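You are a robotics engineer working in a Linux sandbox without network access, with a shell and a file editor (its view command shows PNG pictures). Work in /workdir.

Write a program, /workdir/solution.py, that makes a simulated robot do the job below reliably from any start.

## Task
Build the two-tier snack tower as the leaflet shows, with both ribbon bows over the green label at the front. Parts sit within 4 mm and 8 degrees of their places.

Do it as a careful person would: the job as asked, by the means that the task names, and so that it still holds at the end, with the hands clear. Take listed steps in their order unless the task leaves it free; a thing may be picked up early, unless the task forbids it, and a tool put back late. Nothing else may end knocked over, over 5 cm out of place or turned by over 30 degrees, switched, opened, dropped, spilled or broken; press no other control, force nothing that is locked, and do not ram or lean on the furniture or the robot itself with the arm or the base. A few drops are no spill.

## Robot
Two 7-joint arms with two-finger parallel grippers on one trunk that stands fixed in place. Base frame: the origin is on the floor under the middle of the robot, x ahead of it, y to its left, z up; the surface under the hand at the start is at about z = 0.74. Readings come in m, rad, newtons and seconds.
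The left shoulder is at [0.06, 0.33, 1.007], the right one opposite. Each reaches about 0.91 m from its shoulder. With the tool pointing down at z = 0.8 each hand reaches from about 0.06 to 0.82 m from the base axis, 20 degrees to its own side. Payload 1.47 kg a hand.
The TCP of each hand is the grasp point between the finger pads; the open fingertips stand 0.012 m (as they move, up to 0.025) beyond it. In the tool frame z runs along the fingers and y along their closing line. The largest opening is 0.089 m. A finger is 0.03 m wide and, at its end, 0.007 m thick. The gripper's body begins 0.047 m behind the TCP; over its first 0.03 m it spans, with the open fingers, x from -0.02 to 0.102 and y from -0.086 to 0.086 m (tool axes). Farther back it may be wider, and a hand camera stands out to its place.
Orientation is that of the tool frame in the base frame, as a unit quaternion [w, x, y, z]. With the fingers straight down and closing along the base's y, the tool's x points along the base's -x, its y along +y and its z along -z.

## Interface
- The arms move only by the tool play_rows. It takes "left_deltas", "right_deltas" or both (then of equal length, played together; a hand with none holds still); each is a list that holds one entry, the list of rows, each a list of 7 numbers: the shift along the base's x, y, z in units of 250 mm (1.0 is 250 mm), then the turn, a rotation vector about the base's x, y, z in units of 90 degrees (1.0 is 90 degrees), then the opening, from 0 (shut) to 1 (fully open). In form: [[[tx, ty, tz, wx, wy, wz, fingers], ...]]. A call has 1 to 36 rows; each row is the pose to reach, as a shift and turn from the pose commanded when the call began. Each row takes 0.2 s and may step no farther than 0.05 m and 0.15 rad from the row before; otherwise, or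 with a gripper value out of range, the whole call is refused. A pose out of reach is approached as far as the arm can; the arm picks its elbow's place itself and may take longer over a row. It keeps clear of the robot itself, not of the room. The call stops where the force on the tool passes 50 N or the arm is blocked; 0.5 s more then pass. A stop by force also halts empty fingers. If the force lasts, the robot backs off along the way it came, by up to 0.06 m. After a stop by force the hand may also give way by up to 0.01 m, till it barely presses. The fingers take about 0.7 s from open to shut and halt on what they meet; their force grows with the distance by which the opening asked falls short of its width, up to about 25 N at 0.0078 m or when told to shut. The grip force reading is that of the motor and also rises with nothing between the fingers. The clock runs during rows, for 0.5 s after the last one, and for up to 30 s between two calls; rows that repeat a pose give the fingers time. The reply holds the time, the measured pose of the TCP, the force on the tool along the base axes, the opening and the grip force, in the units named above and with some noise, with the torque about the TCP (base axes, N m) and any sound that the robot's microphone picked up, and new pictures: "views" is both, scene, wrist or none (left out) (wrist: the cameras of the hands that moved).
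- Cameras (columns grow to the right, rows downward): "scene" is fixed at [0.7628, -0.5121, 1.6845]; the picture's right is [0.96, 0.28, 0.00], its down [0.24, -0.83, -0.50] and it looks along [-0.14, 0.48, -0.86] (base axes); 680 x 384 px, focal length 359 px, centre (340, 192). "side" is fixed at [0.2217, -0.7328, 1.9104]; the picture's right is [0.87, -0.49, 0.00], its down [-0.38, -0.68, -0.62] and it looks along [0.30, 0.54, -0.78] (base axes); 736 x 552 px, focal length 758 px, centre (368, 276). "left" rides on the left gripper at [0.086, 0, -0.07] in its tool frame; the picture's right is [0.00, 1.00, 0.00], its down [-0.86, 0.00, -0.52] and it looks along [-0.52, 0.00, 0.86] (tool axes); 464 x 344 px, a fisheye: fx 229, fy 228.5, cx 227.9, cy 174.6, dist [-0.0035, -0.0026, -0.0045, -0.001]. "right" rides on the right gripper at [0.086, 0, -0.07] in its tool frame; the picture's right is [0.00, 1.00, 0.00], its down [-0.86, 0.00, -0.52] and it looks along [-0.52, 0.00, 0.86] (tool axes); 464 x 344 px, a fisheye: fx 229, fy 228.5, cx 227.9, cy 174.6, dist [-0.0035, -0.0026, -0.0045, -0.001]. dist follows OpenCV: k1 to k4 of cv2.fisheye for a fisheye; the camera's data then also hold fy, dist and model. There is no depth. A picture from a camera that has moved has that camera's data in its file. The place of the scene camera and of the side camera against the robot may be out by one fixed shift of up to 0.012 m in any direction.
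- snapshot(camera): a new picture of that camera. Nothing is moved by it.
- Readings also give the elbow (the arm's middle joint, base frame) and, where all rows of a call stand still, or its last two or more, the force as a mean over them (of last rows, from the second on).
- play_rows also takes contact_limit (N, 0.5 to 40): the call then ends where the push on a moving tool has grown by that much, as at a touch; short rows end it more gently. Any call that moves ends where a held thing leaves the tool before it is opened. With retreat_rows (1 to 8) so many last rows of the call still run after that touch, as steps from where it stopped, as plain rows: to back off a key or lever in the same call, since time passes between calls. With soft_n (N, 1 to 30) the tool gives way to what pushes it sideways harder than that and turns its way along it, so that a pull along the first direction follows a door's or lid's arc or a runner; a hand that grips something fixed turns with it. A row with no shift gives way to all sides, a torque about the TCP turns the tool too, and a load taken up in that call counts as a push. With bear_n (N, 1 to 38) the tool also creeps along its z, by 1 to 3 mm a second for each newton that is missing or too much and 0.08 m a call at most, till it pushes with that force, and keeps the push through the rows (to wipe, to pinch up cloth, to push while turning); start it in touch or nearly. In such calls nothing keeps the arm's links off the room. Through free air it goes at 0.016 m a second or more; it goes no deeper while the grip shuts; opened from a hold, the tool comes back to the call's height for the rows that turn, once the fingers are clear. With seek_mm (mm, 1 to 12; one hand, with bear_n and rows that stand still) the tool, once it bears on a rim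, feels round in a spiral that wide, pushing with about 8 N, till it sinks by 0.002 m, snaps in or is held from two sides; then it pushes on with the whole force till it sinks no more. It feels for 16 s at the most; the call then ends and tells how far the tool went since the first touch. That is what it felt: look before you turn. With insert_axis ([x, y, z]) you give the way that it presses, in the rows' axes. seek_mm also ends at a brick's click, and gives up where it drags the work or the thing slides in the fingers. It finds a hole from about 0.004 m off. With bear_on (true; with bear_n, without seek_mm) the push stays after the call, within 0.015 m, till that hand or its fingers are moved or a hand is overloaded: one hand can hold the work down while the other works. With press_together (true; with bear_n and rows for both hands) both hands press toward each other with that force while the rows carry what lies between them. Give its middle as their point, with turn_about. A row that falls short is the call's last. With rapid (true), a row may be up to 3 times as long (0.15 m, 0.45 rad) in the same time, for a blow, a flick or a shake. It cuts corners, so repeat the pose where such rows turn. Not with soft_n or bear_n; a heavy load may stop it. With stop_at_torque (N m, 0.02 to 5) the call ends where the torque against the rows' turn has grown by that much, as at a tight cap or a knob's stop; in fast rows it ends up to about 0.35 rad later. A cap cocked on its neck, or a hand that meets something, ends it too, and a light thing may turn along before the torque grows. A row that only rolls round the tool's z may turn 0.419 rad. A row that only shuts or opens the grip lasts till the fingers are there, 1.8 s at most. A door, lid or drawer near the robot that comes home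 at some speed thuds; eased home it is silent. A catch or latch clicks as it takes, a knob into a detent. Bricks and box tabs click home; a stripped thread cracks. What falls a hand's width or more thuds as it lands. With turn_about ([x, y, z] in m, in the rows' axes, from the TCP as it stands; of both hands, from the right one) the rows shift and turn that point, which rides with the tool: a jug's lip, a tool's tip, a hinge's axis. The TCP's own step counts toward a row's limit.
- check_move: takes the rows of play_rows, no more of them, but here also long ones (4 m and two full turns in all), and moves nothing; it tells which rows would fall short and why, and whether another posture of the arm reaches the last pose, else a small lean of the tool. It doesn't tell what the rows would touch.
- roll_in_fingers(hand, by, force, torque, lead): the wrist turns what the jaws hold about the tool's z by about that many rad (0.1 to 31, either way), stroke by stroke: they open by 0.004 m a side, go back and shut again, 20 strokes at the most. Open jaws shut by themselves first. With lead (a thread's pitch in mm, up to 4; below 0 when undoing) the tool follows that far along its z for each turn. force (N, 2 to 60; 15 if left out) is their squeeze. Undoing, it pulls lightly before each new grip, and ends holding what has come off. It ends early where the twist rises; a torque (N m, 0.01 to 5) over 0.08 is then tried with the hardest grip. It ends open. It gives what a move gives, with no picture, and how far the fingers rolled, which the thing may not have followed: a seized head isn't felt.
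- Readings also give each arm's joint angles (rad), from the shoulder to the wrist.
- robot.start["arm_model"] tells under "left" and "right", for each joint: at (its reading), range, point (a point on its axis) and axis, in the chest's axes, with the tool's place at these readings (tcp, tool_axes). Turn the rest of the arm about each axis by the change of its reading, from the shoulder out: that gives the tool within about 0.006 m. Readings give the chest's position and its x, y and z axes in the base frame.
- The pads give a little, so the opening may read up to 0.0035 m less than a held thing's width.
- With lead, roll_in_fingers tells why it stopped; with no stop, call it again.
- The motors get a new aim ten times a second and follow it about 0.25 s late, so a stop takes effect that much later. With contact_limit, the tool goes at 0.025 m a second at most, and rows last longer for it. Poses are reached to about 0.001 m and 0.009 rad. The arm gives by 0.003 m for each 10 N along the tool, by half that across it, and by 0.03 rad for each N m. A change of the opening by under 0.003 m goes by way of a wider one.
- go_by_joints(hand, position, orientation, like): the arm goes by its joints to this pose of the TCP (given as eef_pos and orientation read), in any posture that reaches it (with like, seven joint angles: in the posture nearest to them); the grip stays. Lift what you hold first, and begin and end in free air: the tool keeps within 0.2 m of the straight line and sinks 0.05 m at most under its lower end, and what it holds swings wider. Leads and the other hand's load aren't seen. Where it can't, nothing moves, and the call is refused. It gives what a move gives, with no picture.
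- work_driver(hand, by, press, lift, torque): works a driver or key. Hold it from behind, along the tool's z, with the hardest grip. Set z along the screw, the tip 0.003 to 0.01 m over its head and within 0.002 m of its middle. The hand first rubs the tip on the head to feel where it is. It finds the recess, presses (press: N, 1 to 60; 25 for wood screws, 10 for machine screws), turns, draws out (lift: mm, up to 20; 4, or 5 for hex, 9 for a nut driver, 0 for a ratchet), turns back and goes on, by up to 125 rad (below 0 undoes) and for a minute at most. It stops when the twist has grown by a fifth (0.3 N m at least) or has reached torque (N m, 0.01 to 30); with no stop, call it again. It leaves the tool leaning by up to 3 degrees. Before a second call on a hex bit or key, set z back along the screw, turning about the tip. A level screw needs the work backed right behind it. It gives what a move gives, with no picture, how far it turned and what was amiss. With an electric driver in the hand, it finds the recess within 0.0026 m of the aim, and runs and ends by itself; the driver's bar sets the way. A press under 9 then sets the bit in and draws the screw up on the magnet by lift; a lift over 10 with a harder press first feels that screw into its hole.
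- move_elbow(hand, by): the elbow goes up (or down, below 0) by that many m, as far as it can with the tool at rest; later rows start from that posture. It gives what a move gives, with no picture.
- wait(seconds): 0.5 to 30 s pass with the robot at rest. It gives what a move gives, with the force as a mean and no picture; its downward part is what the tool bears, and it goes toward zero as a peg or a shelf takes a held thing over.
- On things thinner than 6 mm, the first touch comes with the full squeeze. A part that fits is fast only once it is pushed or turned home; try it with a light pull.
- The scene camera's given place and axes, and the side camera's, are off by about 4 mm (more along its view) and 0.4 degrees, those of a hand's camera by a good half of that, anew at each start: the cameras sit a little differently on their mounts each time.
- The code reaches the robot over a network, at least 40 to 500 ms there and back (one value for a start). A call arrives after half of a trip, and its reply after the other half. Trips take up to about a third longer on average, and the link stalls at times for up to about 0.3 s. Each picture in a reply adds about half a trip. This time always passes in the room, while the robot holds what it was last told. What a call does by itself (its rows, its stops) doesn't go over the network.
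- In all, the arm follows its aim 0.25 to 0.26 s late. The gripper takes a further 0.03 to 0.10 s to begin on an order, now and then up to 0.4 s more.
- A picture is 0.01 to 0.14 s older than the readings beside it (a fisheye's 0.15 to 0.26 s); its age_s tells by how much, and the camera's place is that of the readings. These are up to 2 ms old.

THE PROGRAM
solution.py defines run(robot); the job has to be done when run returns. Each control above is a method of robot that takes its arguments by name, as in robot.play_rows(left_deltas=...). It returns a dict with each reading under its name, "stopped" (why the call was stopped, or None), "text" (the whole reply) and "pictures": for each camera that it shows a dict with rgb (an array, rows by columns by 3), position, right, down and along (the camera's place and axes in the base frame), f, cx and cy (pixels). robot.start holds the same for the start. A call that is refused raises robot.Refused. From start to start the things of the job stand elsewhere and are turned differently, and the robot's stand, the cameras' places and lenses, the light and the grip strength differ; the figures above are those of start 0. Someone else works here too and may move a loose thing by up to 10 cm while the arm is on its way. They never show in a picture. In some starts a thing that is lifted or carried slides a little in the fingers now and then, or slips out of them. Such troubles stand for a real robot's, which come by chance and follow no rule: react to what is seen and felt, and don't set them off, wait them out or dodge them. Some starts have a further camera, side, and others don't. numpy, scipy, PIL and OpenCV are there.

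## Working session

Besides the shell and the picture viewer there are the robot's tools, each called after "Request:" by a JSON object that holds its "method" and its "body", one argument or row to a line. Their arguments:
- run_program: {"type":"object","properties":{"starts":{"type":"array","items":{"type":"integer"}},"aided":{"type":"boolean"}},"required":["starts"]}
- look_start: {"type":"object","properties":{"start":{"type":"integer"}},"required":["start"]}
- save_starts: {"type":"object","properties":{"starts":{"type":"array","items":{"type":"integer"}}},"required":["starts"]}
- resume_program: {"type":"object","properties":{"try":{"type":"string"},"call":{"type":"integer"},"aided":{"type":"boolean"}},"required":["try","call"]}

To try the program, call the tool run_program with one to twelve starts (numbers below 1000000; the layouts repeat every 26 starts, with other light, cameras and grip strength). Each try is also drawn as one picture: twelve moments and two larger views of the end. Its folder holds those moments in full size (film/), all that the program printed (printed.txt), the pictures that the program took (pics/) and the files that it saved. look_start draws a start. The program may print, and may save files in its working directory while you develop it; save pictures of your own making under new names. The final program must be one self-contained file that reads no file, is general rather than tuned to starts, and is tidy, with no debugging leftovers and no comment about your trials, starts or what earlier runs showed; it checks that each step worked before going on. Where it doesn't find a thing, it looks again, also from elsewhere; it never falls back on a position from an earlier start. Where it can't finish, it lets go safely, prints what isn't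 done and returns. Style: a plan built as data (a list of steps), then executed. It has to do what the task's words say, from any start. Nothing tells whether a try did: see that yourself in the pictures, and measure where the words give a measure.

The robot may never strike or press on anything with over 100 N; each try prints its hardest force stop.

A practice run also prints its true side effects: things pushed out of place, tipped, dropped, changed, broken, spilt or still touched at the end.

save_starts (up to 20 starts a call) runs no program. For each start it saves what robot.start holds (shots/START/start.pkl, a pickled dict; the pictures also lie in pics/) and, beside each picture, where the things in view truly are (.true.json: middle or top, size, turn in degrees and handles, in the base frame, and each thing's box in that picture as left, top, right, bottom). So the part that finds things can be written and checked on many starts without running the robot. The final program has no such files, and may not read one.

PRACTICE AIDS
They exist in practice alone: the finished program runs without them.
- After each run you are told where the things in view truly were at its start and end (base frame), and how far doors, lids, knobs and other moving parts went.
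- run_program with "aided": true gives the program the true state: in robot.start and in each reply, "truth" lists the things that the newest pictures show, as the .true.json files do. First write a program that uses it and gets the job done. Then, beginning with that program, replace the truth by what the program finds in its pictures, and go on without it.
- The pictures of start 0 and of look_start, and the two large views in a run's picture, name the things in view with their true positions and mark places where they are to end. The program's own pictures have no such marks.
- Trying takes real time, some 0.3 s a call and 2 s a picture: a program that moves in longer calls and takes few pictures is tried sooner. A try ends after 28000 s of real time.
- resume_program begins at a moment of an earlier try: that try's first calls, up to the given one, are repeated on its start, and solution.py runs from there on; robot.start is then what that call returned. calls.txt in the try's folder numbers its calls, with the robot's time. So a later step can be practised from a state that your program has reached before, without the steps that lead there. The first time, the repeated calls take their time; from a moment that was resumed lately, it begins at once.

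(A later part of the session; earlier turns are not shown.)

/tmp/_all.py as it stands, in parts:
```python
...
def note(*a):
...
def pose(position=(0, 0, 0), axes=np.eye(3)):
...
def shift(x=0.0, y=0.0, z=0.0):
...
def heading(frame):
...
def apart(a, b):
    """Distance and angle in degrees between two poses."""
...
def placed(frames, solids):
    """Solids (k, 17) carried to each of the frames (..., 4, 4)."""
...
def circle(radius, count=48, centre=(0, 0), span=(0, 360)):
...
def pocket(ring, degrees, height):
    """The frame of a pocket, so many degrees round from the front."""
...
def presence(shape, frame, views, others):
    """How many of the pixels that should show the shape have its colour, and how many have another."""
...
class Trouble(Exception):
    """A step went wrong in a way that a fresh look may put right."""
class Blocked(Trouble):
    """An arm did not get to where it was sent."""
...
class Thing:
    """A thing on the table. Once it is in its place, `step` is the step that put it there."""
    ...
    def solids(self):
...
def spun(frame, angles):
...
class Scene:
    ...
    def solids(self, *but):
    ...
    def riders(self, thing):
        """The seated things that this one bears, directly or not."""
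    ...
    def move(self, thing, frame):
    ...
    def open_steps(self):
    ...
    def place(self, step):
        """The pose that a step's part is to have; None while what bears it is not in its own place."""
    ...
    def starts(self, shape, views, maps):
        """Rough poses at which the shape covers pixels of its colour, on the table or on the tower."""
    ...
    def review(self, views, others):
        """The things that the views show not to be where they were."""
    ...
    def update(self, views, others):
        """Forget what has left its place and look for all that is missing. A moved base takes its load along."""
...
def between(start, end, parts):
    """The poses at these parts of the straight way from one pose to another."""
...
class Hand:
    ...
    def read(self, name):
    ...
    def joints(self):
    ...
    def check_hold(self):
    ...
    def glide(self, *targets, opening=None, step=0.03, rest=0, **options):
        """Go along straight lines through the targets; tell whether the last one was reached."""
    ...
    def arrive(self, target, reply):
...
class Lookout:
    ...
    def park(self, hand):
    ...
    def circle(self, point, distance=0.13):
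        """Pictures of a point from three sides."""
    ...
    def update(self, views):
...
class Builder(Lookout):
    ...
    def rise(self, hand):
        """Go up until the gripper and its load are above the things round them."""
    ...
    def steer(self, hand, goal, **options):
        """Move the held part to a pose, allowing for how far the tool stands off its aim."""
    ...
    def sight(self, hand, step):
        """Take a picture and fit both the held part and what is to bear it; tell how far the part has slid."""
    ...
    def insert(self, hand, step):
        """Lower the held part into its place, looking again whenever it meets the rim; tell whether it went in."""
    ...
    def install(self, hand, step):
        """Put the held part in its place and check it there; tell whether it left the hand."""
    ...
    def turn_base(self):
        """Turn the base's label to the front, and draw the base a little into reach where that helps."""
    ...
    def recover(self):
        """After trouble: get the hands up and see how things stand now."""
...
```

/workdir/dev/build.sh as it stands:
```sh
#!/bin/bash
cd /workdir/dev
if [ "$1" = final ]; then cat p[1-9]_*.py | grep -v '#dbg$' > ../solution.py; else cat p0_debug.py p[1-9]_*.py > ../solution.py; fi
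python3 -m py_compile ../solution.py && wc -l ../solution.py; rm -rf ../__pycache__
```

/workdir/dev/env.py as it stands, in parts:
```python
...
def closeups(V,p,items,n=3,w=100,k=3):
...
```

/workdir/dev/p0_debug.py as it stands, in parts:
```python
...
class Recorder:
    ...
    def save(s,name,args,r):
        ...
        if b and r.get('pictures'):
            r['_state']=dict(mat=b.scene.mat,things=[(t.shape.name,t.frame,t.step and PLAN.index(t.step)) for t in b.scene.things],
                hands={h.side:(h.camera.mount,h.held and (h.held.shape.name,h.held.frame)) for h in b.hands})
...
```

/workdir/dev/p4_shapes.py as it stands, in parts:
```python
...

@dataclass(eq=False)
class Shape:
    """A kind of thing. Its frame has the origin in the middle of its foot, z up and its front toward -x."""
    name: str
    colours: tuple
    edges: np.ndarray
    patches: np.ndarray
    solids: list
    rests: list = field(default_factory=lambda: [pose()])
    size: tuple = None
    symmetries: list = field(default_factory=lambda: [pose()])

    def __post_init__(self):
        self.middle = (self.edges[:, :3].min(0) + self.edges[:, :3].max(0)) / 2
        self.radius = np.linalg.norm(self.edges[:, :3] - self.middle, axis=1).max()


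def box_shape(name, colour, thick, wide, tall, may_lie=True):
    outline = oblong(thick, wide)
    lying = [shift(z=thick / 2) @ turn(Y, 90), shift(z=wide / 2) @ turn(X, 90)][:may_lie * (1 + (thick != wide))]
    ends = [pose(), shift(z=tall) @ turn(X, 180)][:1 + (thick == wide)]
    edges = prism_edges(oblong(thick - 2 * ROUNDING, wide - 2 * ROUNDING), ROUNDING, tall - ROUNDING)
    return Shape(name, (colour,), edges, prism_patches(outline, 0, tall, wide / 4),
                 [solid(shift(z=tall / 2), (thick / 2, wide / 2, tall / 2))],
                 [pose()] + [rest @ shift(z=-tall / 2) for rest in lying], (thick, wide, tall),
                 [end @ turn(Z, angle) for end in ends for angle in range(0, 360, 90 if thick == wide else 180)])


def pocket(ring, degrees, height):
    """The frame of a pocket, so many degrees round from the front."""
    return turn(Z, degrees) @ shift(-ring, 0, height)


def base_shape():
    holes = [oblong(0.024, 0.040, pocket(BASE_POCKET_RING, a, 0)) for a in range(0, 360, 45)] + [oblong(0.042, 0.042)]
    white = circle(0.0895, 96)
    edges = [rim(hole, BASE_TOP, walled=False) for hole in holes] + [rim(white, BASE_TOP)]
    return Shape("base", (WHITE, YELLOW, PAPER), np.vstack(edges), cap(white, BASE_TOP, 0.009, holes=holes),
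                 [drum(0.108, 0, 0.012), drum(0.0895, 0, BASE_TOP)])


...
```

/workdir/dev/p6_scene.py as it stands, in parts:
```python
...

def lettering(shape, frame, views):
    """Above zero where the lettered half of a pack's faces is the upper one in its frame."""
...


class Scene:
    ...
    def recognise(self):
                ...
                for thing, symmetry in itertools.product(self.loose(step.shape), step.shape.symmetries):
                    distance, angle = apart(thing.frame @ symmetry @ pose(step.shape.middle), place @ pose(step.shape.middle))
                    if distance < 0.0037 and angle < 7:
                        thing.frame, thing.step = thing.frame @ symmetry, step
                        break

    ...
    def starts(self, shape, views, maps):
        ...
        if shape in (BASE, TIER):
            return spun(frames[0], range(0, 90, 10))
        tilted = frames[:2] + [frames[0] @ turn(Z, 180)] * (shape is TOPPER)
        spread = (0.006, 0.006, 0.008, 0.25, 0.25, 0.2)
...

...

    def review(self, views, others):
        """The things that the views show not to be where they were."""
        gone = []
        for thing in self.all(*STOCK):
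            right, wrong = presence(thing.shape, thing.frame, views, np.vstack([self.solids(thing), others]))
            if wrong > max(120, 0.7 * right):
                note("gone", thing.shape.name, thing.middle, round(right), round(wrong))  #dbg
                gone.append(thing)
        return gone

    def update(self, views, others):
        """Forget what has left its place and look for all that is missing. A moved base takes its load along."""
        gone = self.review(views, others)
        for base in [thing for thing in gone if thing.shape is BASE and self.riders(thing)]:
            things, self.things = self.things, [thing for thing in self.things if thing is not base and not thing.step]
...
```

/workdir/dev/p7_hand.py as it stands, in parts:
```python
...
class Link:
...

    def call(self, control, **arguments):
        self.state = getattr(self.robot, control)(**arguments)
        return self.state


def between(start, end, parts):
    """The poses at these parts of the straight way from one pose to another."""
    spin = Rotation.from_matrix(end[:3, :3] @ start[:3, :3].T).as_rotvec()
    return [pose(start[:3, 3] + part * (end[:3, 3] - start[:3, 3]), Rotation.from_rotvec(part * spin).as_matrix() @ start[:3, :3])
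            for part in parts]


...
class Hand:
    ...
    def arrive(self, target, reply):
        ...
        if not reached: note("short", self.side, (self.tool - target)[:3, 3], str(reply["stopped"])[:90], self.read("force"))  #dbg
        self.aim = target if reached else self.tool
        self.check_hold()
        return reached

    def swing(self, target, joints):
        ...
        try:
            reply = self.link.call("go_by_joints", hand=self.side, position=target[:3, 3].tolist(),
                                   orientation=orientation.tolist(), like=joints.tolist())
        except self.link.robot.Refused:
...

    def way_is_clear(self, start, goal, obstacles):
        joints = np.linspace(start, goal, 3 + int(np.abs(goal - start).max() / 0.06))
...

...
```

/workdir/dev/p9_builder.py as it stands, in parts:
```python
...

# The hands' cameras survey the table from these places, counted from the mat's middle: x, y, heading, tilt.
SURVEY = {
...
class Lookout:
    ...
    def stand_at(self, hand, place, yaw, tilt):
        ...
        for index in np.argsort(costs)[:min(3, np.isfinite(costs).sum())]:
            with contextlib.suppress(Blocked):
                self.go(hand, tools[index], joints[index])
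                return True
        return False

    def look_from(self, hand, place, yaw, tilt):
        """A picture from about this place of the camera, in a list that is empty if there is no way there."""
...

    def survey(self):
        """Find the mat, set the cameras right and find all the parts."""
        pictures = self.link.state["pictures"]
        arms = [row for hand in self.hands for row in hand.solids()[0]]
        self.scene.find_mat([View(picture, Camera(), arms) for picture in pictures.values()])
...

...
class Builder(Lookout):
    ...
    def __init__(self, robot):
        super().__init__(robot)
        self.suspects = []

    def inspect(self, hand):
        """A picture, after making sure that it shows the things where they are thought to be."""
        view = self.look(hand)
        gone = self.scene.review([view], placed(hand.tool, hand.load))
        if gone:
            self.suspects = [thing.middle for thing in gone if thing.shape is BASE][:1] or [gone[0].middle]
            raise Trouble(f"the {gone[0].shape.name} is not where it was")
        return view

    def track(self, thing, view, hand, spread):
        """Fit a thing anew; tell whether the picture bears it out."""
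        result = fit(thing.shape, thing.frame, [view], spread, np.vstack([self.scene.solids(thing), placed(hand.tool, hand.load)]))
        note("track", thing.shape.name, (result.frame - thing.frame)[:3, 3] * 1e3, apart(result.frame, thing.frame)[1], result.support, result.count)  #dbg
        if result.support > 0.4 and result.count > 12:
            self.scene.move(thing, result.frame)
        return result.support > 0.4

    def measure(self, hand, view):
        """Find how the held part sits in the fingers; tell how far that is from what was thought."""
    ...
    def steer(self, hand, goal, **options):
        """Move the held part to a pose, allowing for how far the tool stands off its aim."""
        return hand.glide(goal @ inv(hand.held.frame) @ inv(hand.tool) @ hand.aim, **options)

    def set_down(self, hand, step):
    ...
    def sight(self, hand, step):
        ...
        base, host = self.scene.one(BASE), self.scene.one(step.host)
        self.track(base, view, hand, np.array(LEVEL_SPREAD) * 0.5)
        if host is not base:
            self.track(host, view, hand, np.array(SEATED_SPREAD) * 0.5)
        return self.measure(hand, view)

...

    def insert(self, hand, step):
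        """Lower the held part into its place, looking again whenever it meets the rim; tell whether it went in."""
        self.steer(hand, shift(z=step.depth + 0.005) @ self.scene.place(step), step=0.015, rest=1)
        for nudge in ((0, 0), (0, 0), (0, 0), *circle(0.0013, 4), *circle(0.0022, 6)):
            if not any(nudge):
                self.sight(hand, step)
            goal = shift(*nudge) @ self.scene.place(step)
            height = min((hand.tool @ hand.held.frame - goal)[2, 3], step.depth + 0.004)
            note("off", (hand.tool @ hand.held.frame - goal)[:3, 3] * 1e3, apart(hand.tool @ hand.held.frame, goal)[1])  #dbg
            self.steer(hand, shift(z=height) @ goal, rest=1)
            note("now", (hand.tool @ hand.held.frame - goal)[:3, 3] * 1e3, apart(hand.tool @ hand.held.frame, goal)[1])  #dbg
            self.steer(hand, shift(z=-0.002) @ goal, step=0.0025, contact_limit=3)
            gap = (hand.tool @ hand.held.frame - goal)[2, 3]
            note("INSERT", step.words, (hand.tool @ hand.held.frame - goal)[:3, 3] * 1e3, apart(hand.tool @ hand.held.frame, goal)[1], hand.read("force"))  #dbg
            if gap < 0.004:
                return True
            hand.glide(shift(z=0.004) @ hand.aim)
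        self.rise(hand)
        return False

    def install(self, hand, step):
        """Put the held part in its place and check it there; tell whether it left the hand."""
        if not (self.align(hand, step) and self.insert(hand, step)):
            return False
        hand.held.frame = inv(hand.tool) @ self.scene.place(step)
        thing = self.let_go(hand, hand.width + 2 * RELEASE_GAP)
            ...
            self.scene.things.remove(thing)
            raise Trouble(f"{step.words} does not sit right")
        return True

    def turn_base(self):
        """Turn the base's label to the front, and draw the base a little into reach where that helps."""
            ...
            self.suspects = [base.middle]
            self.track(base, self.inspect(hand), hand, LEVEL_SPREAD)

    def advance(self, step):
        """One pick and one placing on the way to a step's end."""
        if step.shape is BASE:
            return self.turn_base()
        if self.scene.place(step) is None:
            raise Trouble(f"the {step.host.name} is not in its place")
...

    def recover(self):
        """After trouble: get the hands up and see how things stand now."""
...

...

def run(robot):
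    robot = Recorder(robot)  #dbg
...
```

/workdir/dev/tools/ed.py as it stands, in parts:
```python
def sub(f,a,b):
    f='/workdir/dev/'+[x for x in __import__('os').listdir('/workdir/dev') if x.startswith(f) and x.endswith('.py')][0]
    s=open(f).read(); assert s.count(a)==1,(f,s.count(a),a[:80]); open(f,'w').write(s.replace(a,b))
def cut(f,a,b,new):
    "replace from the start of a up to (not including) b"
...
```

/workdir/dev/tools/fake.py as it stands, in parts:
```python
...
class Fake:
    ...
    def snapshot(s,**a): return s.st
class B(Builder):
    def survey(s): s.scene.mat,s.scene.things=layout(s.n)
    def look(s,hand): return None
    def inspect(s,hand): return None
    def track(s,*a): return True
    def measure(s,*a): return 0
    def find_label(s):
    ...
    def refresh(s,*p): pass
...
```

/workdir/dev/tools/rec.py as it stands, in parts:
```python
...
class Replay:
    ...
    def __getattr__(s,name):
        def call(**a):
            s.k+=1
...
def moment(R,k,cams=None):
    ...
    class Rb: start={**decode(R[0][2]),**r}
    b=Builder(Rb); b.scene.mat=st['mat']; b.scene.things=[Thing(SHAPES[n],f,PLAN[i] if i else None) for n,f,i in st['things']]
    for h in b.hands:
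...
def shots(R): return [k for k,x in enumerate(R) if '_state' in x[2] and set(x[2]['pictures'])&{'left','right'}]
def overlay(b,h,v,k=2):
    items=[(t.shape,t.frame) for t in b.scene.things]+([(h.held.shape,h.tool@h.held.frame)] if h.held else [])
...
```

```bash
cd /workdir/dev; cat >> tools/rec.py <<'EOF'
EOF
python3 - <<'EOF'
s=open('/workdir/dev/tools/rec.py').read()
s=s.replace("def overlay(",'''def views_between(R,a,c,at=None):
    "views of calls a..c, with the builder and mounts of the first picture after c (or at)"
    S=shots(R); b,_,_=moment(R,at or min([x for x in S if x>c] or [S[-1]])); V=[]; cams={}
    for k in S:
        if a<=k<=c:
            _,h,v=moment(R,k,cams); v.camera=[x for x in b.hands if x.side==h.side][0].camera; v.k=k; V.append(v)
    return b,V
def overlay(''',1)
open('/workdir/dev/tools/rec.py','w').write(s)
EOF
cat > /tmp/t3.py <<'EOF'
import sys,time; sys.path.insert(0,'/workdir/dev/tools')
from rec import *
R=records('012_start0'); b,V=views_between(R,0,40); S=b.scene
S.things=[t for t in S.things if t.shape in (LEAFLET,BASE)]
for seed in range(4):
    S.rng=np.random.default_rng(seed)
    maps=S.maps(TIER,V); st=S.starts(TIER,V,maps); print(st[0][:3,3],heading(st[0]))
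    for reach in (5,10):
        t=time.time(); r=[fit(TIER,s,V,LEVEL_SPREAD,S.solids(),reach) for s in st]
        print(reach,[round(x.support,2) for x in r],round(time.time()-t,1))
t=Thing(TIER,shift(.6898,-.2003,.749)); 
ims=closeups(V,[.69,-.2,.78],[(TIER,st[0])],4,140,2); sheet(ims,4)
EOF
python3 /tmp/t3.py
```

```text
[ 0.6834 -0.1903  0.749 ] -137.19645305919082
5 [0.31, 0.3, 0.31, 0.29, 0.3, 0.31, 0.31, 0.29, 0.31] 0.7
10 [0.58, 0.58, 0.58, 0.83, 0.83, 0.83, 0.83, 0.61, 0.57] 0.8
[ 0.6834 -0.1903  0.749 ] -46.29923749625228
5 [0.3, 0.3, 0.3, 0.29, 0.3, 0.31, 0.31, 0.29, 0.31] 0.8
10 [0.58, 0.58, 0.57, 0.83, 0.83, 0.83, 0.83, 0.6, 0.57] 0.9
[ 0.6832 -0.1905  0.749 ] 43.42701454821967
5 [0.31, 0.3, 0.3, 0.29, 0.3, 0.31, 0.31, 0.29, 0.31] 0.8
10 [0.57, 0.58, 0.58, 0.83, 0.83, 0.83, 0.83, 0.6, 0.58] 0.8
[ 0.6847 -0.1897  0.749 ] -49.72730203740707
5 [0.31, 0.3, 0.3, 0.29, 0.29, 0.34, 0.31, 0.31, 0.29] 0.7
10 [0.57, 0.58, 0.57, 0.83, 0.83, 0.83, 0.83, 0.83, 0.58] 0.9
```

View /tmp/v/a.png

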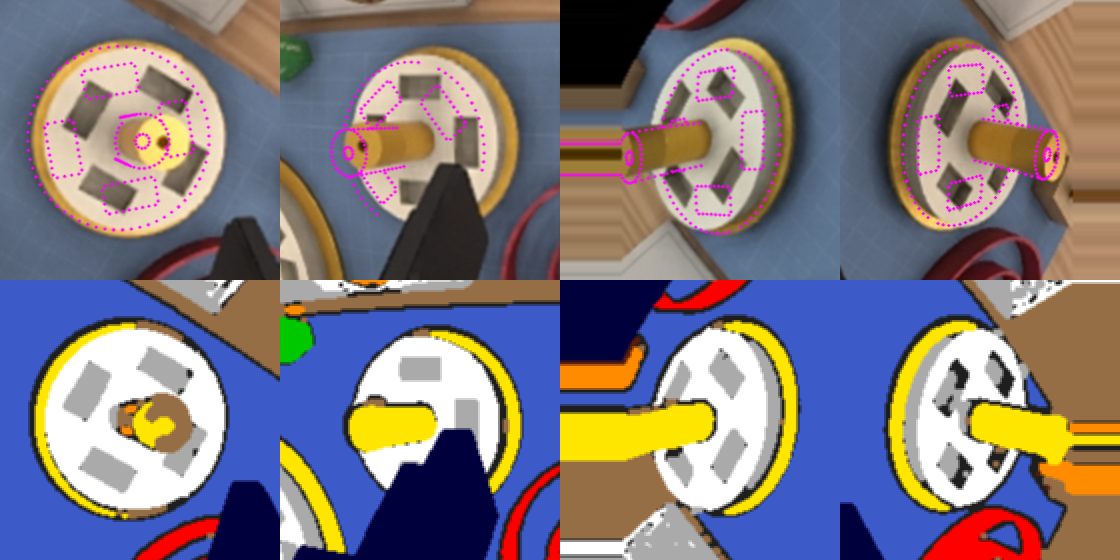

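```bash
cd /workdir/dev; python3 - <<'EOF'
import sys; sys.path.insert(0,'tools')
from ed import *
sub('p6','''            return spun(frames[0], range(0, 90, 10))
''','''            results = [fit(shape, frame, views, 2 * np.array(LEVEL_SPREAD), others, 10) for frame in spun(frames[0], range(0, 90, 15))]
            return [max(results, key=lambda result: result.support).frame]
''')
cut('p6','    def review(','    def update(','''    def review(self, views, others):
        """The things of which the views show neither the colour nor the edges where they were."""
        gone = []
        for thing in self.all(*STOCK):
            hiding = np.vstack([self.solids(thing), others])
            right, wrong = presence(thing.shape, thing.frame, views, hiding)
            if wrong > max(120, 0.4 * right):
                result = fit(thing.shape, thing.frame, views, SEATED_SPREAD, hiding)
                if result.support < 0.52 and (result.count > 12 or not thing.step):
                    note("gone", thing.shape.name, thing.middle, round(right), round(wrong), result.support, result.count)  #dbg
                    gone.append(thing)
        return gone

''')
cut('p7','    def call(','def between','''    def call(self, control, **arguments):
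        try:
            self.state = getattr(self.robot, control)(**arguments)
        except self.robot.Refused as refusal:
            note("refused", refusal)  #dbg
            raise Blocked(f"the robot refused a move ({refusal})") from refusal
        return self.state


''')
cut('p7','''        try:
            reply = self.link.call("go_by_joints"''','    def way_is_clear','''        with contextlib.suppress(Blocked):
            return self.arrive(target, self.link.call("go_by_joints", hand=self.side, position=target[:3, 3].tolist(),
                                                      orientation=orientation.tolist(), like=joints.tolist()))
        return False

''')
sub('p7','''        self.aim = target if reached else self.tool
        self.check_hold()
        return reached
''','''        way = (target - self.aim)[:3, 3]
        part = np.clip((self.tool - self.aim)[:3, 3] @ way / (way @ way + 1e-12), 0, 1)
        (stop,) = between(self.aim, target, [1 if reached else part])
        distance, angle = apart(stop, self.tool)
        self.aim = stop if reached or (distance < 0.003 and angle < 2) else self.tool
        self.check_hold()
        return reached

    def seek(self):
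        """Bear down on a rim and feel round for the way in."""
        rows = [[0] * 6 + [self.opening / FULL_OPENING]] * 5
        self.link.call("play_rows", **{f"{self.side}_deltas": [rows]}, bear_n=5, seek_mm=4, insert_axis=[0, 0, -1])
        note("seek", self.link.state["text"][:330].replace("\\n", " ").split("clock")[0][:70], str(self.link.state["stopped"])[30:90])  #dbg
        self.aim = self.tool
        self.check_hold()
''')

cut('p9','@dataclass(eq=False)\nclass Step','# The hands\' cameras','''@dataclass(eq=False)
class Step:
    """What to do, and the Builder's method for it.

    A step that installs a part names its shape, what bears it, its place in that thing's
    frame, and how deep it slides in on its way there.
    """
    words: str
    action: str
    shape: Shape = None
    host: Shape = None
    offset: np.ndarray = None
    depth: float = 0.0


def ring_of(shape, host, radius, top, depth, sides):
    return [Step(f"put a {shape.name} at the {side} of the {host.name}", "advance", shape, host,
                 pocket(radius, angle, top - depth), depth) for side, angle in sides.items()]


SIDES = {"back": 180, "right": 90, "left": 270, "front": 0}
CORNERS = {"back right": 135, "back left": 225, "front right": 45, "front left": 315}
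PLAN = [
    Step("find the parts", "survey"),
    Step("turn the base's label to the front", "turn_base"),
    Step("stand the column in the base's middle", "advance", COLUMN, BASE,
         shift(z=BASE_TOP - BASE_POCKET_DEPTH), BASE_POCKET_DEPTH),
    *ring_of(GREEN_PACK, BASE, BASE_POCKET_RING, BASE_TOP, BASE_POCKET_DEPTH, SIDES),
    *ring_of(BROWN_PACK, BASE, BASE_POCKET_RING, BASE_TOP, BASE_POCKET_DEPTH, CORNERS),
    Step("lower the large hoop round the packs", "advance", LARGE_HOOP, BASE,
         shift(z=BASE_TOP), GREEN_PACK.size[2] - BASE_POCKET_DEPTH),
    Step("set the upper tier on the column", "advance", TIER, COLUMN,
         shift(z=COLUMN.size[2] - TIER_SOCKET_DEPTH), TIER_SOCKET_DEPTH),
    *ring_of(TOFFEE, TIER, TIER_POCKET_RING, TIER_TOP, TIER_POCKET_DEPTH, SIDES),
    Step("lower the small hoop round the bars", "advance", SMALL_HOOP, TIER,
         shift(z=TIER_TOP), TOFFEE.size[2] - TIER_POCKET_DEPTH),
    Step("put the crescent in the post", "advance", TOPPER, TIER,
         shift(z=POST_TOP + PIN_PROUD), PIN_LENGTH - PIN_PROUD),
    Step("check the whole tower", "check_tower"),
]
MOST_TRIES = 9

''')
sub('p9','''    def survey(self):
        """Find the mat, set the cameras right and find all the parts."""
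        pictures = self.link.state["pictures"]
''','''    def survey(self, step):
        """Find the mat, set the cameras right and find all the parts."""
        pictures = self.link.robot.start["pictures"]
        if "scene" not in pictures: pictures = self.link.robot.snapshot(camera="scene")["pictures"]  #dbg
''')
cut('p9','''        super().__init__(robot)
        self.suspects = []''','    def track(','''        super().__init__(robot)
        self.suspects, self.doubted = [], []

    def inspect(self, hand):
        """A picture, after making sure that it shows the things where they are thought to be.

        A thing that a closer look has already borne out is not doubted again.
        """
        view = self.look(hand)
        gone = [thing for thing in self.scene.review([view], placed(hand.tool, hand.load)) if thing not in self.doubted]
        if gone:
            thing = next((thing for thing in gone if thing.shape is BASE), gone[0])
            self.suspects = [thing.middle]
            self.doubted += gone
            raise Trouble(f"the {thing.shape.name} is not where it was")
        return view

''')
cut('p9','    def track(','    def measure(','''    def track(self, thing, view, hand, spread):
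        """Fit a thing anew; tell whether the picture bears it out or shows too little of it to say."""
        result = fit(thing.shape, thing.frame, [view], spread, np.vstack([self.scene.solids(thing), placed(hand.tool, hand.load)]))
        note("track", thing.shape.name, (result.frame - thing.frame)[:3, 3] * 1e3, apart(result.frame, thing.frame)[1], result.support, result.count)  #dbg
        if result.support > 0.45 and result.count > 12:
            self.scene.move(thing, result.frame)
        return result.support > 0.45 or result.count <= 12

''')
sub('p9','''        """Move the held part to a pose, allowing for how far the tool stands off its aim."""
        return hand.glide(goal @ inv(hand.held.frame) @ inv(hand.tool) @ hand.aim, **options)
''','''        """Move the held part to a pose, allowing for the lasting half of how far the tool stands off its aim."""
        (offset,) = between(pose(), inv(hand.tool) @ hand.aim, [0.5])
        return hand.glide(goal @ inv(hand.held.frame) @ offset, **options)
''')
sub('p9','''        self.track(base, view, hand, np.array(LEVEL_SPREAD) * 0.5)
        if host is not base:
            self.track(host, view, hand, np.array(SEATED_SPREAD) * 0.5)
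        return''','''        if not self.track(base, view, hand, np.array(LEVEL_SPREAD) * 0.5) and base not in self.doubted:
            self.doubted.append(base)
            raise Trouble("the base has moved")
        if host is not base:
            self.track(host, view, hand, np.array(SEATED_SPREAD) * 0.5)
        return''')
cut('p9','    def insert(','    def install(','''    def insert(self, hand, step):
        """Lower the held part into its place, feeling for the way in at the rim; tell whether it went in."""
        def gap():
            return (hand.tool @ hand.held.frame - self.scene.place(step))[2, 3]

        self.steer(hand, shift(z=step.depth + 0.005) @ self.scene.place(step), step=0.015, rest=1)
        for _ in range(4):
            self.sight(hand, step)
            goal = self.scene.place(step)
            self.steer(hand, shift(z=min(gap(), step.depth + 0.004)) @ goal, rest=1)
            for force in (3, 5):
                self.steer(hand, shift(z=-0.003) @ goal, step=0.0025, contact_limit=force)
                note("INSERT", step.words, (hand.tool @ hand.held.frame - goal)[:3, 3] * 1e3, apart(hand.tool @ hand.held.frame, goal)[1], hand.read("force"))  #dbg
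                if gap() > step.depth - 0.005 and step.shape not in HOOPS:
                    hand.seek()
                    note("SOUGHT", (hand.tool @ hand.held.frame - goal)[:3, 3] * 1e3, apart(hand.tool @ hand.held.frame, goal)[1], hand.read("force"))  #dbg
                if gap() < 0.003:
                    return True
                if gap() > step.depth - 0.005:
                    break
            hand.glide(shift(z=0.004) @ hand.aim)
        self.rise(hand)
        return False

''')
sub('p9','''            raise Trouble(f"{step.words} does not sit right")''','''            raise Trouble(f"the {step.shape.name} does not sit right")''')
sub('p9','    def turn_base(self):','    def turn_base(self, step):')
sub('p9','''            self.track(base, self.inspect(hand), hand, LEVEL_SPREAD)

''','''            self.track(base, self.inspect(hand), hand, LEVEL_SPREAD)
        raise Trouble("the base did not get to its place")

''')
sub('p9','''        if step.shape is BASE:
            return self.turn_base()
''','')
cut('p9','    def recover(','def run(','''    def check_tower(self, step):
        """Look at the tower from three sides and measure every part against its place."""
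        views = self.circle(self.scene.one(TIER).middle, 0.16)
        self.update(views)
        for thing in [self.scene.one(BASE), *self.scene.riders(self.scene.one(BASE))]:
            result = fit(thing.shape, thing.frame, views, SEATED_SPREAD, self.scene.solids(thing))
            if result.support > 0.6 and result.count > 20:
                thing.frame = result.frame
            if thing.step: note("final", thing.shape.name, (thing.frame - self.scene.place(thing.step))[:3, 3] * 1e3, apart(thing.frame, self.scene.place(thing.step))[1], result.support, result.count)  #dbg
        for thing in self.scene.riders(self.scene.one(BASE))[::-1]:
            if not fits(thing.shape, thing.frame, self.scene.place(thing.step)):
                thing.step = None
        if self.scene.open_steps():
            raise Trouble("a part is out of its place")

    def attempt(self, action, step):
        """Try something; after trouble, get the hands up and see how things stand. Tell whether it went well."""
        try:
            action(step)
            self.doubted = []
            return True
        except Trouble as trouble:
            print(f"Trouble, {step.words}: {trouble}.")
        with contextlib.suppress(Trouble):
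            for hand in self.hands:
                self.rise(hand)
            points, self.suspects = self.suspects, []
            self.refresh(*points)
        return False

    def build(self):
        """Work through the plan, always at its first open step; tell which steps are left."""
        finished, tries = set(), collections.Counter()
        while steps := [step for step in PLAN if (step in self.scene.open_steps() if step.host else step not in finished)]:
            step = steps[0]
            tries[step] += 1
            if tries[step] > MOST_TRIES:
                break
            note("STEP", step.words, self.link.state["clock"])  #dbg
            if self.attempt(getattr(self, step.action), step):
                finished.add(step)
        return steps

    def withdraw(self):
        """Put down what is still held and take the hands away."""
        for hand in self.hands:
            for _ in range(4):
                if hand.held:
                    self.attempt(functools.partial(self.set_down, hand), Step("put the held part down", "set_down"))
            with contextlib.suppress(Trouble):
                self.rise(hand)
                self.park(hand)


''')
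sub('p6','''                    distance, angle = apart(thing.frame @ symmetry @ pose(step.shape.middle), place @ pose(step.shape.middle))
                    if distance < 0.0037 and angle < 7:
''','''                    if fits(step.shape, thing.frame @ symmetry, place):
''')
sub('p6','''def lettering(''','''def fits(shape, frame, place):
    """Whether a part sits in its place as closely as the task asks, with a little to spare."""
    distance, angle = apart(frame @ pose(shape.middle), place @ pose(shape.middle))
    return distance < 0.0037 and angle < 7


def lettering(''')
sub('p0',"t.step and PLAN.index(t.step)","t.step and PLAN.index(t.step)-1")
EOF
sed -i 's/PLAN\[i\] if i else None/PLAN[i+1] if i else None/' tools/rec.py
sed -i 's/def survey(s): /def check_tower(s,step): pass\n    def survey(s,step): /' tools/fake.py
./build.sh; python3 tools/fake.py -q 0 | tail; grep -n "snapshot" p*.py | head
```

```text
2022 ../solution.py
== 0: left 0 picks 18 cpu 9 clock 417
p9_builder.py:163:        if "scene" not in pictures: pictures = self.link.robot.snapshot(camera="scene")["pictures"]  #dbg
```

Request:
{"method": "run_program", "body": {
  "starts": [0,5,9,19]
}}

```text
start 0: the program ran to its end; ended at 2729 s after 1412 calls; force stops 0; side effects: none; picture: runs/014_start0/film.png
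truly, at the start (base frame, m): tower base middle [0.564, 0.008, 0.765], turned -90.0 degrees; pandan wafer pack middle [0.772, 0.279, 0.795], turned -174.0 degrees; chocolate wafer pack middle [0.459, 0.226, 0.795], turned -43.0 degrees; pandan wafer pack middle [0.539, 0.165, 0.795], turned -174.0 degrees; chocolate wafer pack middle [0.729, 0.337, 0.795], turned -132.0 degrees; pandan wafer pack middle [0.75, -0.05, 0.795], turned -63.0 degrees; chocolate wafer pack middle [0.601, 0.326, 0.795], turned 176.0 degrees; pandan wafer pack middle [0.488, 0.314, 0.795], turned 128.0 degrees; chocolate wafer pack middle [0.844, 0.248, 0.786], turned 34.0 degrees; toffee bar middle [0.571, 0.268, 0.784], turned 11.0 degrees; toffee bar middle [0.411, 0.42, 0.775], turned -76.0 degrees; toffee bar middle [0.334, 0.076, 0.775], turned 148.0 degrees; toffee bar middle [0.665, 0.161, 0.784], turned 156.0 degrees; card column middle [0.504, -0.159, 0.796], turned 47.0 degrees; upper tier middle [0.69, -0.2, 0.799], turned -90.0 degrees; large ribbon hoop middle [0.58, -0.34, 0.762], turned -90.0 degrees
truly, at the end (base frame, m): tower base middle [0.561, 0.001, 0.765], turned -91.0 degrees; pandan wafer pack middle [0.563, 0.067, 0.809], turned 179.0 degrees; chocolate wafer pack middle [0.514, -0.045, 0.809], turned -46.0 degrees; pandan wafer pack middle [0.627, -0.001, 0.809], turned -91.0 degrees; chocolate wafer pack middle [0.607, -0.047, 0.809], turned 45.0 degrees; pandan wafer pack middle [0.495, 0.002, 0.809], turned -91.0 degrees; chocolate wafer pack middle [0.609, 0.046, 0.809], turned 134.0 degrees; pandan wafer pack middle [0.56, -0.066, 0.809], turned -1.0 degrees; chocolate wafer pack middle [0.515, 0.048, 0.809], turned -136.0 degrees; toffee bar middle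 [0.599, -0.001, 0.9], turned 89.0 degrees; toffee bar middle [0.526, 0.0, 0.9], turned 89.0 degrees; toffee bar middle [0.561, -0.036, 0.9], turned 179.0 degrees; toffee bar middle [0.563, 0.036, 0.9], turned 179.0 degrees; card column middle [0.562, 0.0, 0.81], turned -1.0 degrees; upper tier middle [0.563, 0.0, 0.897], turned 89.0 degrees; large ribbon hoop middle [0.552, 0.002, 0.794], turned -92.0 degrees
4 0.517 261
[1053] STEP stand the column in the base's middle 2.04e+03
Trouble, stand the column in the base's middle: no grip on the card column was found.
[1054] missing ['large hoop', 'green pack', 'brown pack', 'card column']
[1080] missing ['large hoop', 'green pack', 'brown pack', 'card column']
[1104] STEP stand the column in the base's middle 2.14e+03
Trouble, stand the column in the base's middle: no grip on the card column was found.
[1105] missing ['large hoop', 'green pack', 'brown pack', 'card column']
[1131] missing ['large hoop', 'green pack', 'brown pack', 'card column']
[1155] STEP stand the column in the base's middle 2.23e+03
Trouble, stand the column in the base's middle: no grip on the card column was found.
[1156] missing ['large hoop', 'green pack', 'brown pack', 'card column']
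[1182] missing ['large hoop', 'green pack', 'brown pack', 'card column']
[1206] STEP stand the column in the base's middle 2.33e+03
Trouble, stand the column in the base's middle: no grip on the card column was found.
[1207] missing ['large hoop', 'green pack', 'brown pack', 'card column']
[1233] gone brown pack [0.5152 0.0488 0.8092] 2082 1024 0.513 279
[1233] missing ['large hoop', 'green pack', 'brown pack', 'card column']
[1257] STEP stand the column in the base's middle 2.43e+03
Trouble, stand the column in the base's middle: no grip on the card column was found.
[1258] missing ['large hoop', 'green pack', 'brown pack', 'card column']
[1284] missing ['large hoop', 'green pack', 'brown pack', 'card column']
[1308] STEP stand the column in the base's middle 2.53e+03
Trouble, stand the column in the base's middle: no grip on the card column was found.
[1309] missing ['large hoop', 'green pack', 'brown pack', 'card column']
[1335] missing ['large hoop', 'green pack', 'brown pack', 'card column']
[1359] STEP stand the column in the base's middle 2.63e+03
Trouble, stand the column in the base's middle: no grip on the card column was found.
[1360] missing ['large hoop', 'green pack', 'brown pack', 'card column']
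[1386] missing ['large hoop', 'green pack', 'brown pack', 'card column']
Not done: stand the column in the base's middle.
Not done: put a green pack at the back of the base.
Not done: put a brown pack at the back right of the base.
Not done: put a brown pack at the back left of the base.
Not done: put a brown pack at the front left of the base.
Not done: lower the large hoop round the packs.
Not done: check the whole tower.
[1412] cpu 131 clock 2.73e+03

start 5: the program ran to its end; ended at 1422 s after 813 calls; force stops 0; side effects: none; picture: runs/014_start5/film.png
truly, at the start (base frame, m): tower base middle [0.475, 0.078, 0.765], turned 66.0 degrees; pandan wafer pack middle [0.836, 0.323, 0.751], turned -86.0 degrees; chocolate wafer pack middle [0.566, 0.539, 0.786], turned 89.0 degrees; pandan wafer pack middle [0.645, 0.407, 0.795], turned -50.0 degrees; chocolate wafer pack middle [0.617, 0.53, 0.786], turned -80.0 degrees; pandan wafer pack middle [0.647, 0.343, 0.795], turned 76.0 degrees; chocolate wafer pack middle [0.487, 0.277, 0.795], turned -96.0 degrees; pandan wafer pack middle [0.595, 0.396, 0.795], turned 107.0 degrees; chocolate wafer pack middle [0.799, 0.399, 0.786], turned 60.0 degrees; toffee bar middle [0.67, 0.188, 0.784], turned -34.0 degrees; toffee bar middle [0.667, 0.539, 0.775], turned -106.0 degrees; toffee bar middle [0.754, 0.117, 0.784], turned 119.0 degrees; toffee bar middle [0.493, 0.34, 0.784], turned -98.0 degrees; card column middle [0.468, -0.135, 0.796], turned 135.0 degrees; upper tier middle [0.69, -0.15, 0.799], turned -90.0 degrees; large ribbon hoop middle [0.581, -0.29, 0.762], turned -90.0 degrees
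truly, at the end (base frame, m): tower base middle [0.521, 0.077, 0.765], turned -90.0 degrees; pandan wafer pack middle [0.455, 0.077, 0.809], turned 90.0 degrees; chocolate wafer pack middle [0.475, 0.03, 0.809], turned -45.0 degrees; pandan wafer pack middle [0.521, 0.143, 0.809], turned 179.0 degrees; chocolate wafer pack middle [0.567, 0.125, 0.809], turned 135.0 degrees; pandan wafer pack middle [0.588, 0.078, 0.809], turned 90.0 degrees; chocolate wafer pack middle [0.569, 0.031, 0.809], turned 45.0 degrees; pandan wafer pack middle [0.522, 0.011, 0.809], turned 0.0 degrees; chocolate wafer pack middle [0.474, 0.124, 0.809], turned 45.0 degrees; toffee bar middle [0.363, 0.035, 0.775], turned -150.0 degrees; toffee bar middle [0.667, 0.539, 0.775], turned -106.0 degrees; toffee bar middle [0.754, 0.117, 0.784], turned 119.0 degrees; toffee bar middle [0.493, 0.34, 0.784], turned -98.0 degrees; card column middle [0.521, 0.078, 0.81], turned -89.0 degrees; upper tier middle [0.522, 0.078, 0.897], turned 2.0 degrees; large ribbon hoop middle [0.512, 0.078, 0.794], turned -90.0 degrees
2
[603] STEP stand the column in the base's middle 1.02e+03
[603] set down [0.3625 0.0354 0.74  ] [-0.  0.  1.] 0
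[606] measure toffee bar 0.775 40 0.825 [-3.87  0.11 -0.8 ] 2.81 [-3.46  0.11 -1.51] 2.23
[608] short left [-0.0001 -0.0005  0.0082] stopped in row 9 (left hand): the force on the tool changed by as much as was asked; the c [ 0.1 -0.3  0.1]
[608] down at [-0.04 -0.42  0.29]
[612] gone green pack [0.515  0.0123 0.8093] 1903 854 0.345 84
Trouble, stand the column in the base's middle: the green pack is not where it was.
[620] missing ['large hoop', 'green pack', 'brown pack', 'card column']
[643] gone base [0.3607 0.5743 0.772 ] 0 3911 0.25 573
[643] missing ['base', 'large hoop', 'green pack', 'brown pack', 'card column']
[668] STEP stand the column in the base's middle 1.14e+03
Trouble, stand the column in the base's middle: the base is not in its place.
[668] missing ['base', 'large hoop', 'green pack', 'brown pack', 'card column']
[691] missing ['base', 'large hoop', 'green pack', 'brown pack', 'card column']
[716] STEP stand the column in the base's middle 1.23e+03
Trouble, stand the column in the base's middle: the base is not in its place.
[716] missing ['base', 'large hoop', 'green pack', 'brown pack', 'card column']
[739] missing ['base', 'large hoop', 'green pack', 'brown pack', 'card column']
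[764] STEP stand the column in the base's middle 1.32e+03
Trouble, stand the column in the base's middle: the base is not in its place.
[764] missing ['base', 'large hoop', 'green pack', 'brown pack', 'card column']
[787] missing ['base', 'large hoop', 'green pack', 'brown pack', 'card column']
Not done: stand the column in the base's middle.
Not done: put a green pack at the back of the base.
Not done: put a green pack at the left of the base.
Not done: put a green pack at the front of the base.
Not done: put a brown pack at the back right of the base.
Not done: put a brown pack at the back left of the base.
Not done: put a brown pack at the front right of the base.
Not done: put a brown pack at the front left of the base.
Not done: lower the large hoop round the packs.
Not done: put a toffee bar at the back of the upper tier.
Not done: put a toffee bar at the right of the upper tier.
Not done: put a toffee bar at the left of the upper tier.
Not done: put a toffee bar at the front of the upper tier.
Not done: lower the small hoop round the bars.
Not done: put the crescent in the post.
Not done: check the whole tower.
[813] cpu 110 clock 1.42e+03

start 9: the program crashed; ended at 1297 s after 1237 calls; force stops 0; side effects: st wafer6 is still touched; picture: runs/014_start9/film.png
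truly, at the start (base frame, m): tower base middle [0.595, 0.04, 0.765], turned -90.0 degrees; pandan wafer pack middle [0.538, 0.26, 0.795], turned -139.0 degrees; chocolate wafer pack middle [0.877, 0.306, 0.786], turned -143.0 degrees; pandan wafer pack middle [0.702, 0.413, 0.795], turned -29.0 degrees; chocolate wafer pack middle [0.649, 0.343, 0.795], turned -107.0 degrees; pandan wafer pack middle [0.467, 0.276, 0.795], turned -96.0 degrees; chocolate wafer pack middle [0.8, 0.457, 0.786], turned 83.0 degrees; pandan wafer pack middle [0.397, -0.072, 0.751], turned 92.0 degrees; chocolate wafer pack middle [0.724, 0.278, 0.795], turned -73.0 degrees; toffee bar middle [0.646, 0.26, 0.784], turned -129.0 degrees; toffee bar middle [0.618, 0.446, 0.784], turned -10.0 degrees; toffee bar middle [0.697, 0.503, 0.775], turned 14.0 degrees; toffee bar middle [0.747, 0.194, 0.784], turned 173.0 degrees; card column middle [0.385, 0.213, 0.76], turned 75.0 degrees; upper tier middle [0.69, -0.15, 0.799], turned -90.0 degrees; large ribbon hoop middle [0.581, -0.29, 0.762], turned -90.0 degrees
truly, at the end (base frame, m): tower base middle [0.587, 0.039, 0.765], turned -89.0 degrees; pandan wafer pack middle [0.653, 0.04, 0.809], turned -89.0 degrees; chocolate wafer pack middle [0.877, 0.306, 0.786], turned -143.0 degrees; pandan wafer pack middle [0.587, -0.027, 0.809], turned 1.0 degrees; chocolate wafer pack middle [0.649, 0.343, 0.795], turned -107.0 degrees; pandan wafer pack middle [0.586, 0.105, 0.809], turned 1.0 degrees; chocolate wafer pack middle [0.8, 0.457, 0.786], turned 83.0 degrees; pandan wafer pack middle [0.223, -0.006, 1.525], turned 163.0 degrees; chocolate wafer pack middle [0.724, 0.278, 0.795], turned -73.0 degrees; toffee bar middle [0.646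, 0.26, 0.784], turned -129.0 degrees; toffee bar middle [0.618, 0.446, 0.784], turned -10.0 degrees; toffee bar middle [0.697, 0.503, 0.775], turned 14.0 degrees; toffee bar middle [0.747, 0.194, 0.784], turned 173.0 degrees; card column middle [0.587, 0.039, 0.81], turned -179.0 degrees; upper tier middle [0.69, -0.15, 0.799], turned -90.0 degrees; large ribbon hoop middle [0.581, -0.29, 0.762], turned -90.0 degrees
4, in swing
    return self.swing(tools[5], postures[5]) and self.swing(target, joints)
                                                 ~~~~~~~~~~^^^^^^^^^^^^^^^^
  File "solution.py", line 1184, in swing
    return self.swing(tools[5], postures[5]) and self.swing(target, joints)
                                                 ~~~~~~~~~~^^^^^^^^^^^^^^^^
  File "solution.py", line 1184, in swing
    return self.swing(tools[5], postures[5]) and self.swing(target, joints)
                                                 ~~~~~~~~~~^^^^^^^^^^^^^^^^
  [Previous line repeated 975 more times]
  File "solution.py", line 1187, in swing
    return self.arrive(target, self.link.call("go_by_joints", hand=self.side, position=target[:3, 3].tolist(),
                               ~~~~~~~~~~~~~~^^^^^^^^^^^^^^^^^^^^^^^^^^^^^^^^^^^^^^^^^^^^^^^^^^^^^^^^^^^^^^^^^
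                                              orientation=orientation.tolist(), like=joints.tolist()))
                                              ^^^^^^^^^^^^^^^^^^^^^^^^^^^^^^^^^^^^^^^^^^^^^^^^^^^^^^^
  File "solution.py", line 1081, in call
    self.state = getattr(self.robot, control)(**arguments)
                 ~~~~~~~~~~~~~~~~~~~~~~~~~~~~^^^^^^^^^^^^^
  File "solution.py", line 23, in call
    try: r=getattr(s.robot,name)(**args)
           ~~~~~~~~~~~~~~~~~~~~~^^^^^^^^
    ~~~~~~~~~^^^^^^^^^^^^^^^^^^^^^^^^^^^^^^^^^^^^^^^^^^^^^^^^^^^^^^^^^^^^^^^^^^^^^^^^^^^^^^^^^^^^
    for chunk in iterable:
                 ^^^^^^^^
    yield from _iterencode_dict(o, _current_indent_level)
    yield from chunks
    yield from chunks
    yield buf + _floatstr(value)
                ~~~~~~~~~^^^^^^^
RecursionError: maximum recursion depth exceeded

start 19: the program ran to its end; ended at 1649 s after 941 calls; force stops 0; side effects: none; picture: runs/014_start19/film.png
truly, at the start (base frame, m): tower base middle [0.491, -0.186, 0.765], turned 5.0 degrees; pandan wafer pack middle [0.594, 0.067, 0.795], turned -76.0 degrees; chocolate wafer pack middle [0.645, -0.01, 0.795], turned -69.0 degrees; pandan wafer pack middle [0.848, 0.262, 0.751], turned 96.0 degrees; chocolate wafer pack middle [0.568, 0.284, 0.795], turned 72.0 degrees; pandan wafer pack middle [0.712, 0.181, 0.795], turned -81.0 degrees; chocolate wafer pack middle [0.518, 0.369, 0.786], turned 153.0 degrees; pandan wafer pack middle [0.655, 0.213, 0.795], turned 180.0 degrees; chocolate wafer pack middle [0.484, 0.277, 0.795], turned -21.0 degrees; toffee bar middle [0.712, 0.4, 0.775], turned 41.0 degrees; toffee bar middle [0.516, 0.125, 0.784], turned -74.0 degrees; toffee bar middle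 [0.403, 0.21, 0.748], turned -93.0 degrees; toffee bar middle [0.903, 0.197, 0.775], turned 107.0 degrees; card column middle [0.739, -0.133, 0.796], turned 161.0 degrees; upper tier middle [0.687, -0.262, 0.799], turned -90.0 degrees; large ribbon hoop middle [0.579, -0.403, 0.762], turned -90.0 degrees
truly, at the end (base frame, m): tower base middle [0.523, -0.153, 0.765], turned -90.0 degrees; pandan wafer pack middle [0.589, -0.152, 0.809], turned -90.0 degrees; chocolate wafer pack middle [0.57, -0.199, 0.809], turned -134.0 degrees; pandan wafer pack middle [0.458, -0.154, 0.809], turned 90.0 degrees; chocolate wafer pack middle [0.57, -0.106, 0.809], turned 135.0 degrees; pandan wafer pack middle [0.523, -0.22, 0.809], turned -180.0 degrees; chocolate wafer pack middle [0.476, -0.107, 0.809], turned -135.0 degrees; pandan wafer pack middle [0.522, -0.087, 0.809], turned 0.0 degrees; chocolate wafer pack middle [0.476, -0.2, 0.809], turned -45.0 degrees; toffee bar middle [0.522, -0.189, 0.9], turned 1.0 degrees; toffee bar middle [0.56, -0.153, 0.9], turned -90.0 degrees; toffee bar middle [0.654, 0.249, 0.757], turned 76.0 degrees; toffee bar middle [0.903, 0.197, 0.775], turned 107.0 degrees; card column middle [0.523, -0.153, 0.81], turned 0.0 degrees; upper tier middle [0.523, -0.152, 0.897], turned 0.0 degrees; large ribbon hoop middle [0.515, -0.153, 0.794], turned -90.0 degrees
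ard column']
[775] gone green pack [ 0.4577 -0.1509  0.7971] 1336 1615 0.357 269
[775] missing ['base', 'large hoop', 'green pack', 'brown pack', 'card column']
[799] STEP stand the column in the base's middle 1.39e+03
Trouble, stand the column in the base's middle: the base is not in its place.
[799] missing ['base', 'large hoop', 'green pack', 'brown pack', 'card column']
[822] gone toffee bar [ 0.467  -0.0791  0.7486] 1693 764 0.389 419
[822] search toffee bar [ 0.4412 -0.1044  0.756 ] 1192 0.65 0.41
[822] missing ['base', 'large hoop', 'green pack', 'brown pack', 'card column']
[846] gone toffee bar [ 0.4412 -0.1044  0.756 ] 1751 967 0.353 468
[846] search green pack [ 0.4561 -0.1494  0.8006] 1457 0.47 0.39
[846] search toffee bar [ 0.4664 -0.0787  0.7495] 1713 0.6 0.44
[846] STEP stand the column in the base's middle 1.48e+03
Trouble, stand the column in the base's middle: the base is not in its place.
[846] missing ['base', 'large hoop', 'green pack', 'brown pack', 'card column']
[869] gone green pack [ 0.4561 -0.1494  0.8006] 1296 1586 0.365 356
[869] missing ['base', 'large hoop', 'green pack', 'brown pack', 'card column']
[893] search green pack [ 0.4563 -0.1509  0.8005] 1392 0.46 0.38
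[893] STEP stand the column in the base's middle 1.56e+03
Trouble, stand the column in the base's middle: the base is not in its place.
[893] missing ['base', 'large hoop', 'green pack', 'brown pack', 'card column']
[916] gone green pack [ 0.4563 -0.1509  0.8005] 1113 2008 0.341 287
[916] missing ['base', 'large hoop', 'green pack', 'brown pack', 'card column']
Not done: stand the column in the base's middle.
Not done: put a green pack at the back of the base.
Not done: put a green pack at the right of the base.
Not done: put a green pack at the left of the base.
Not done: put a green pack at the front of the base.
Not done: put a brown pack at the back right of the base.
Not done: put a brown pack at the back left of the base.
Not done: put a brown pack at the front right of the base.
Not done: put a brown pack at the front left of the base.
Not done: lower the large hoop round the packs.
Not done: put a toffee bar at the back of the upper tier.
Not done: put a toffee bar at the right of the upper tier.
Not done: put a toffee bar at the left of the upper tier.
Not done: put a toffee bar at the front of the upper tier.
Not done: lower the small hoop round the bars.
Not done: put the crescent in the post.
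Not done: check the whole tower.
[941] cpu 130 clock 1.65e+03
```

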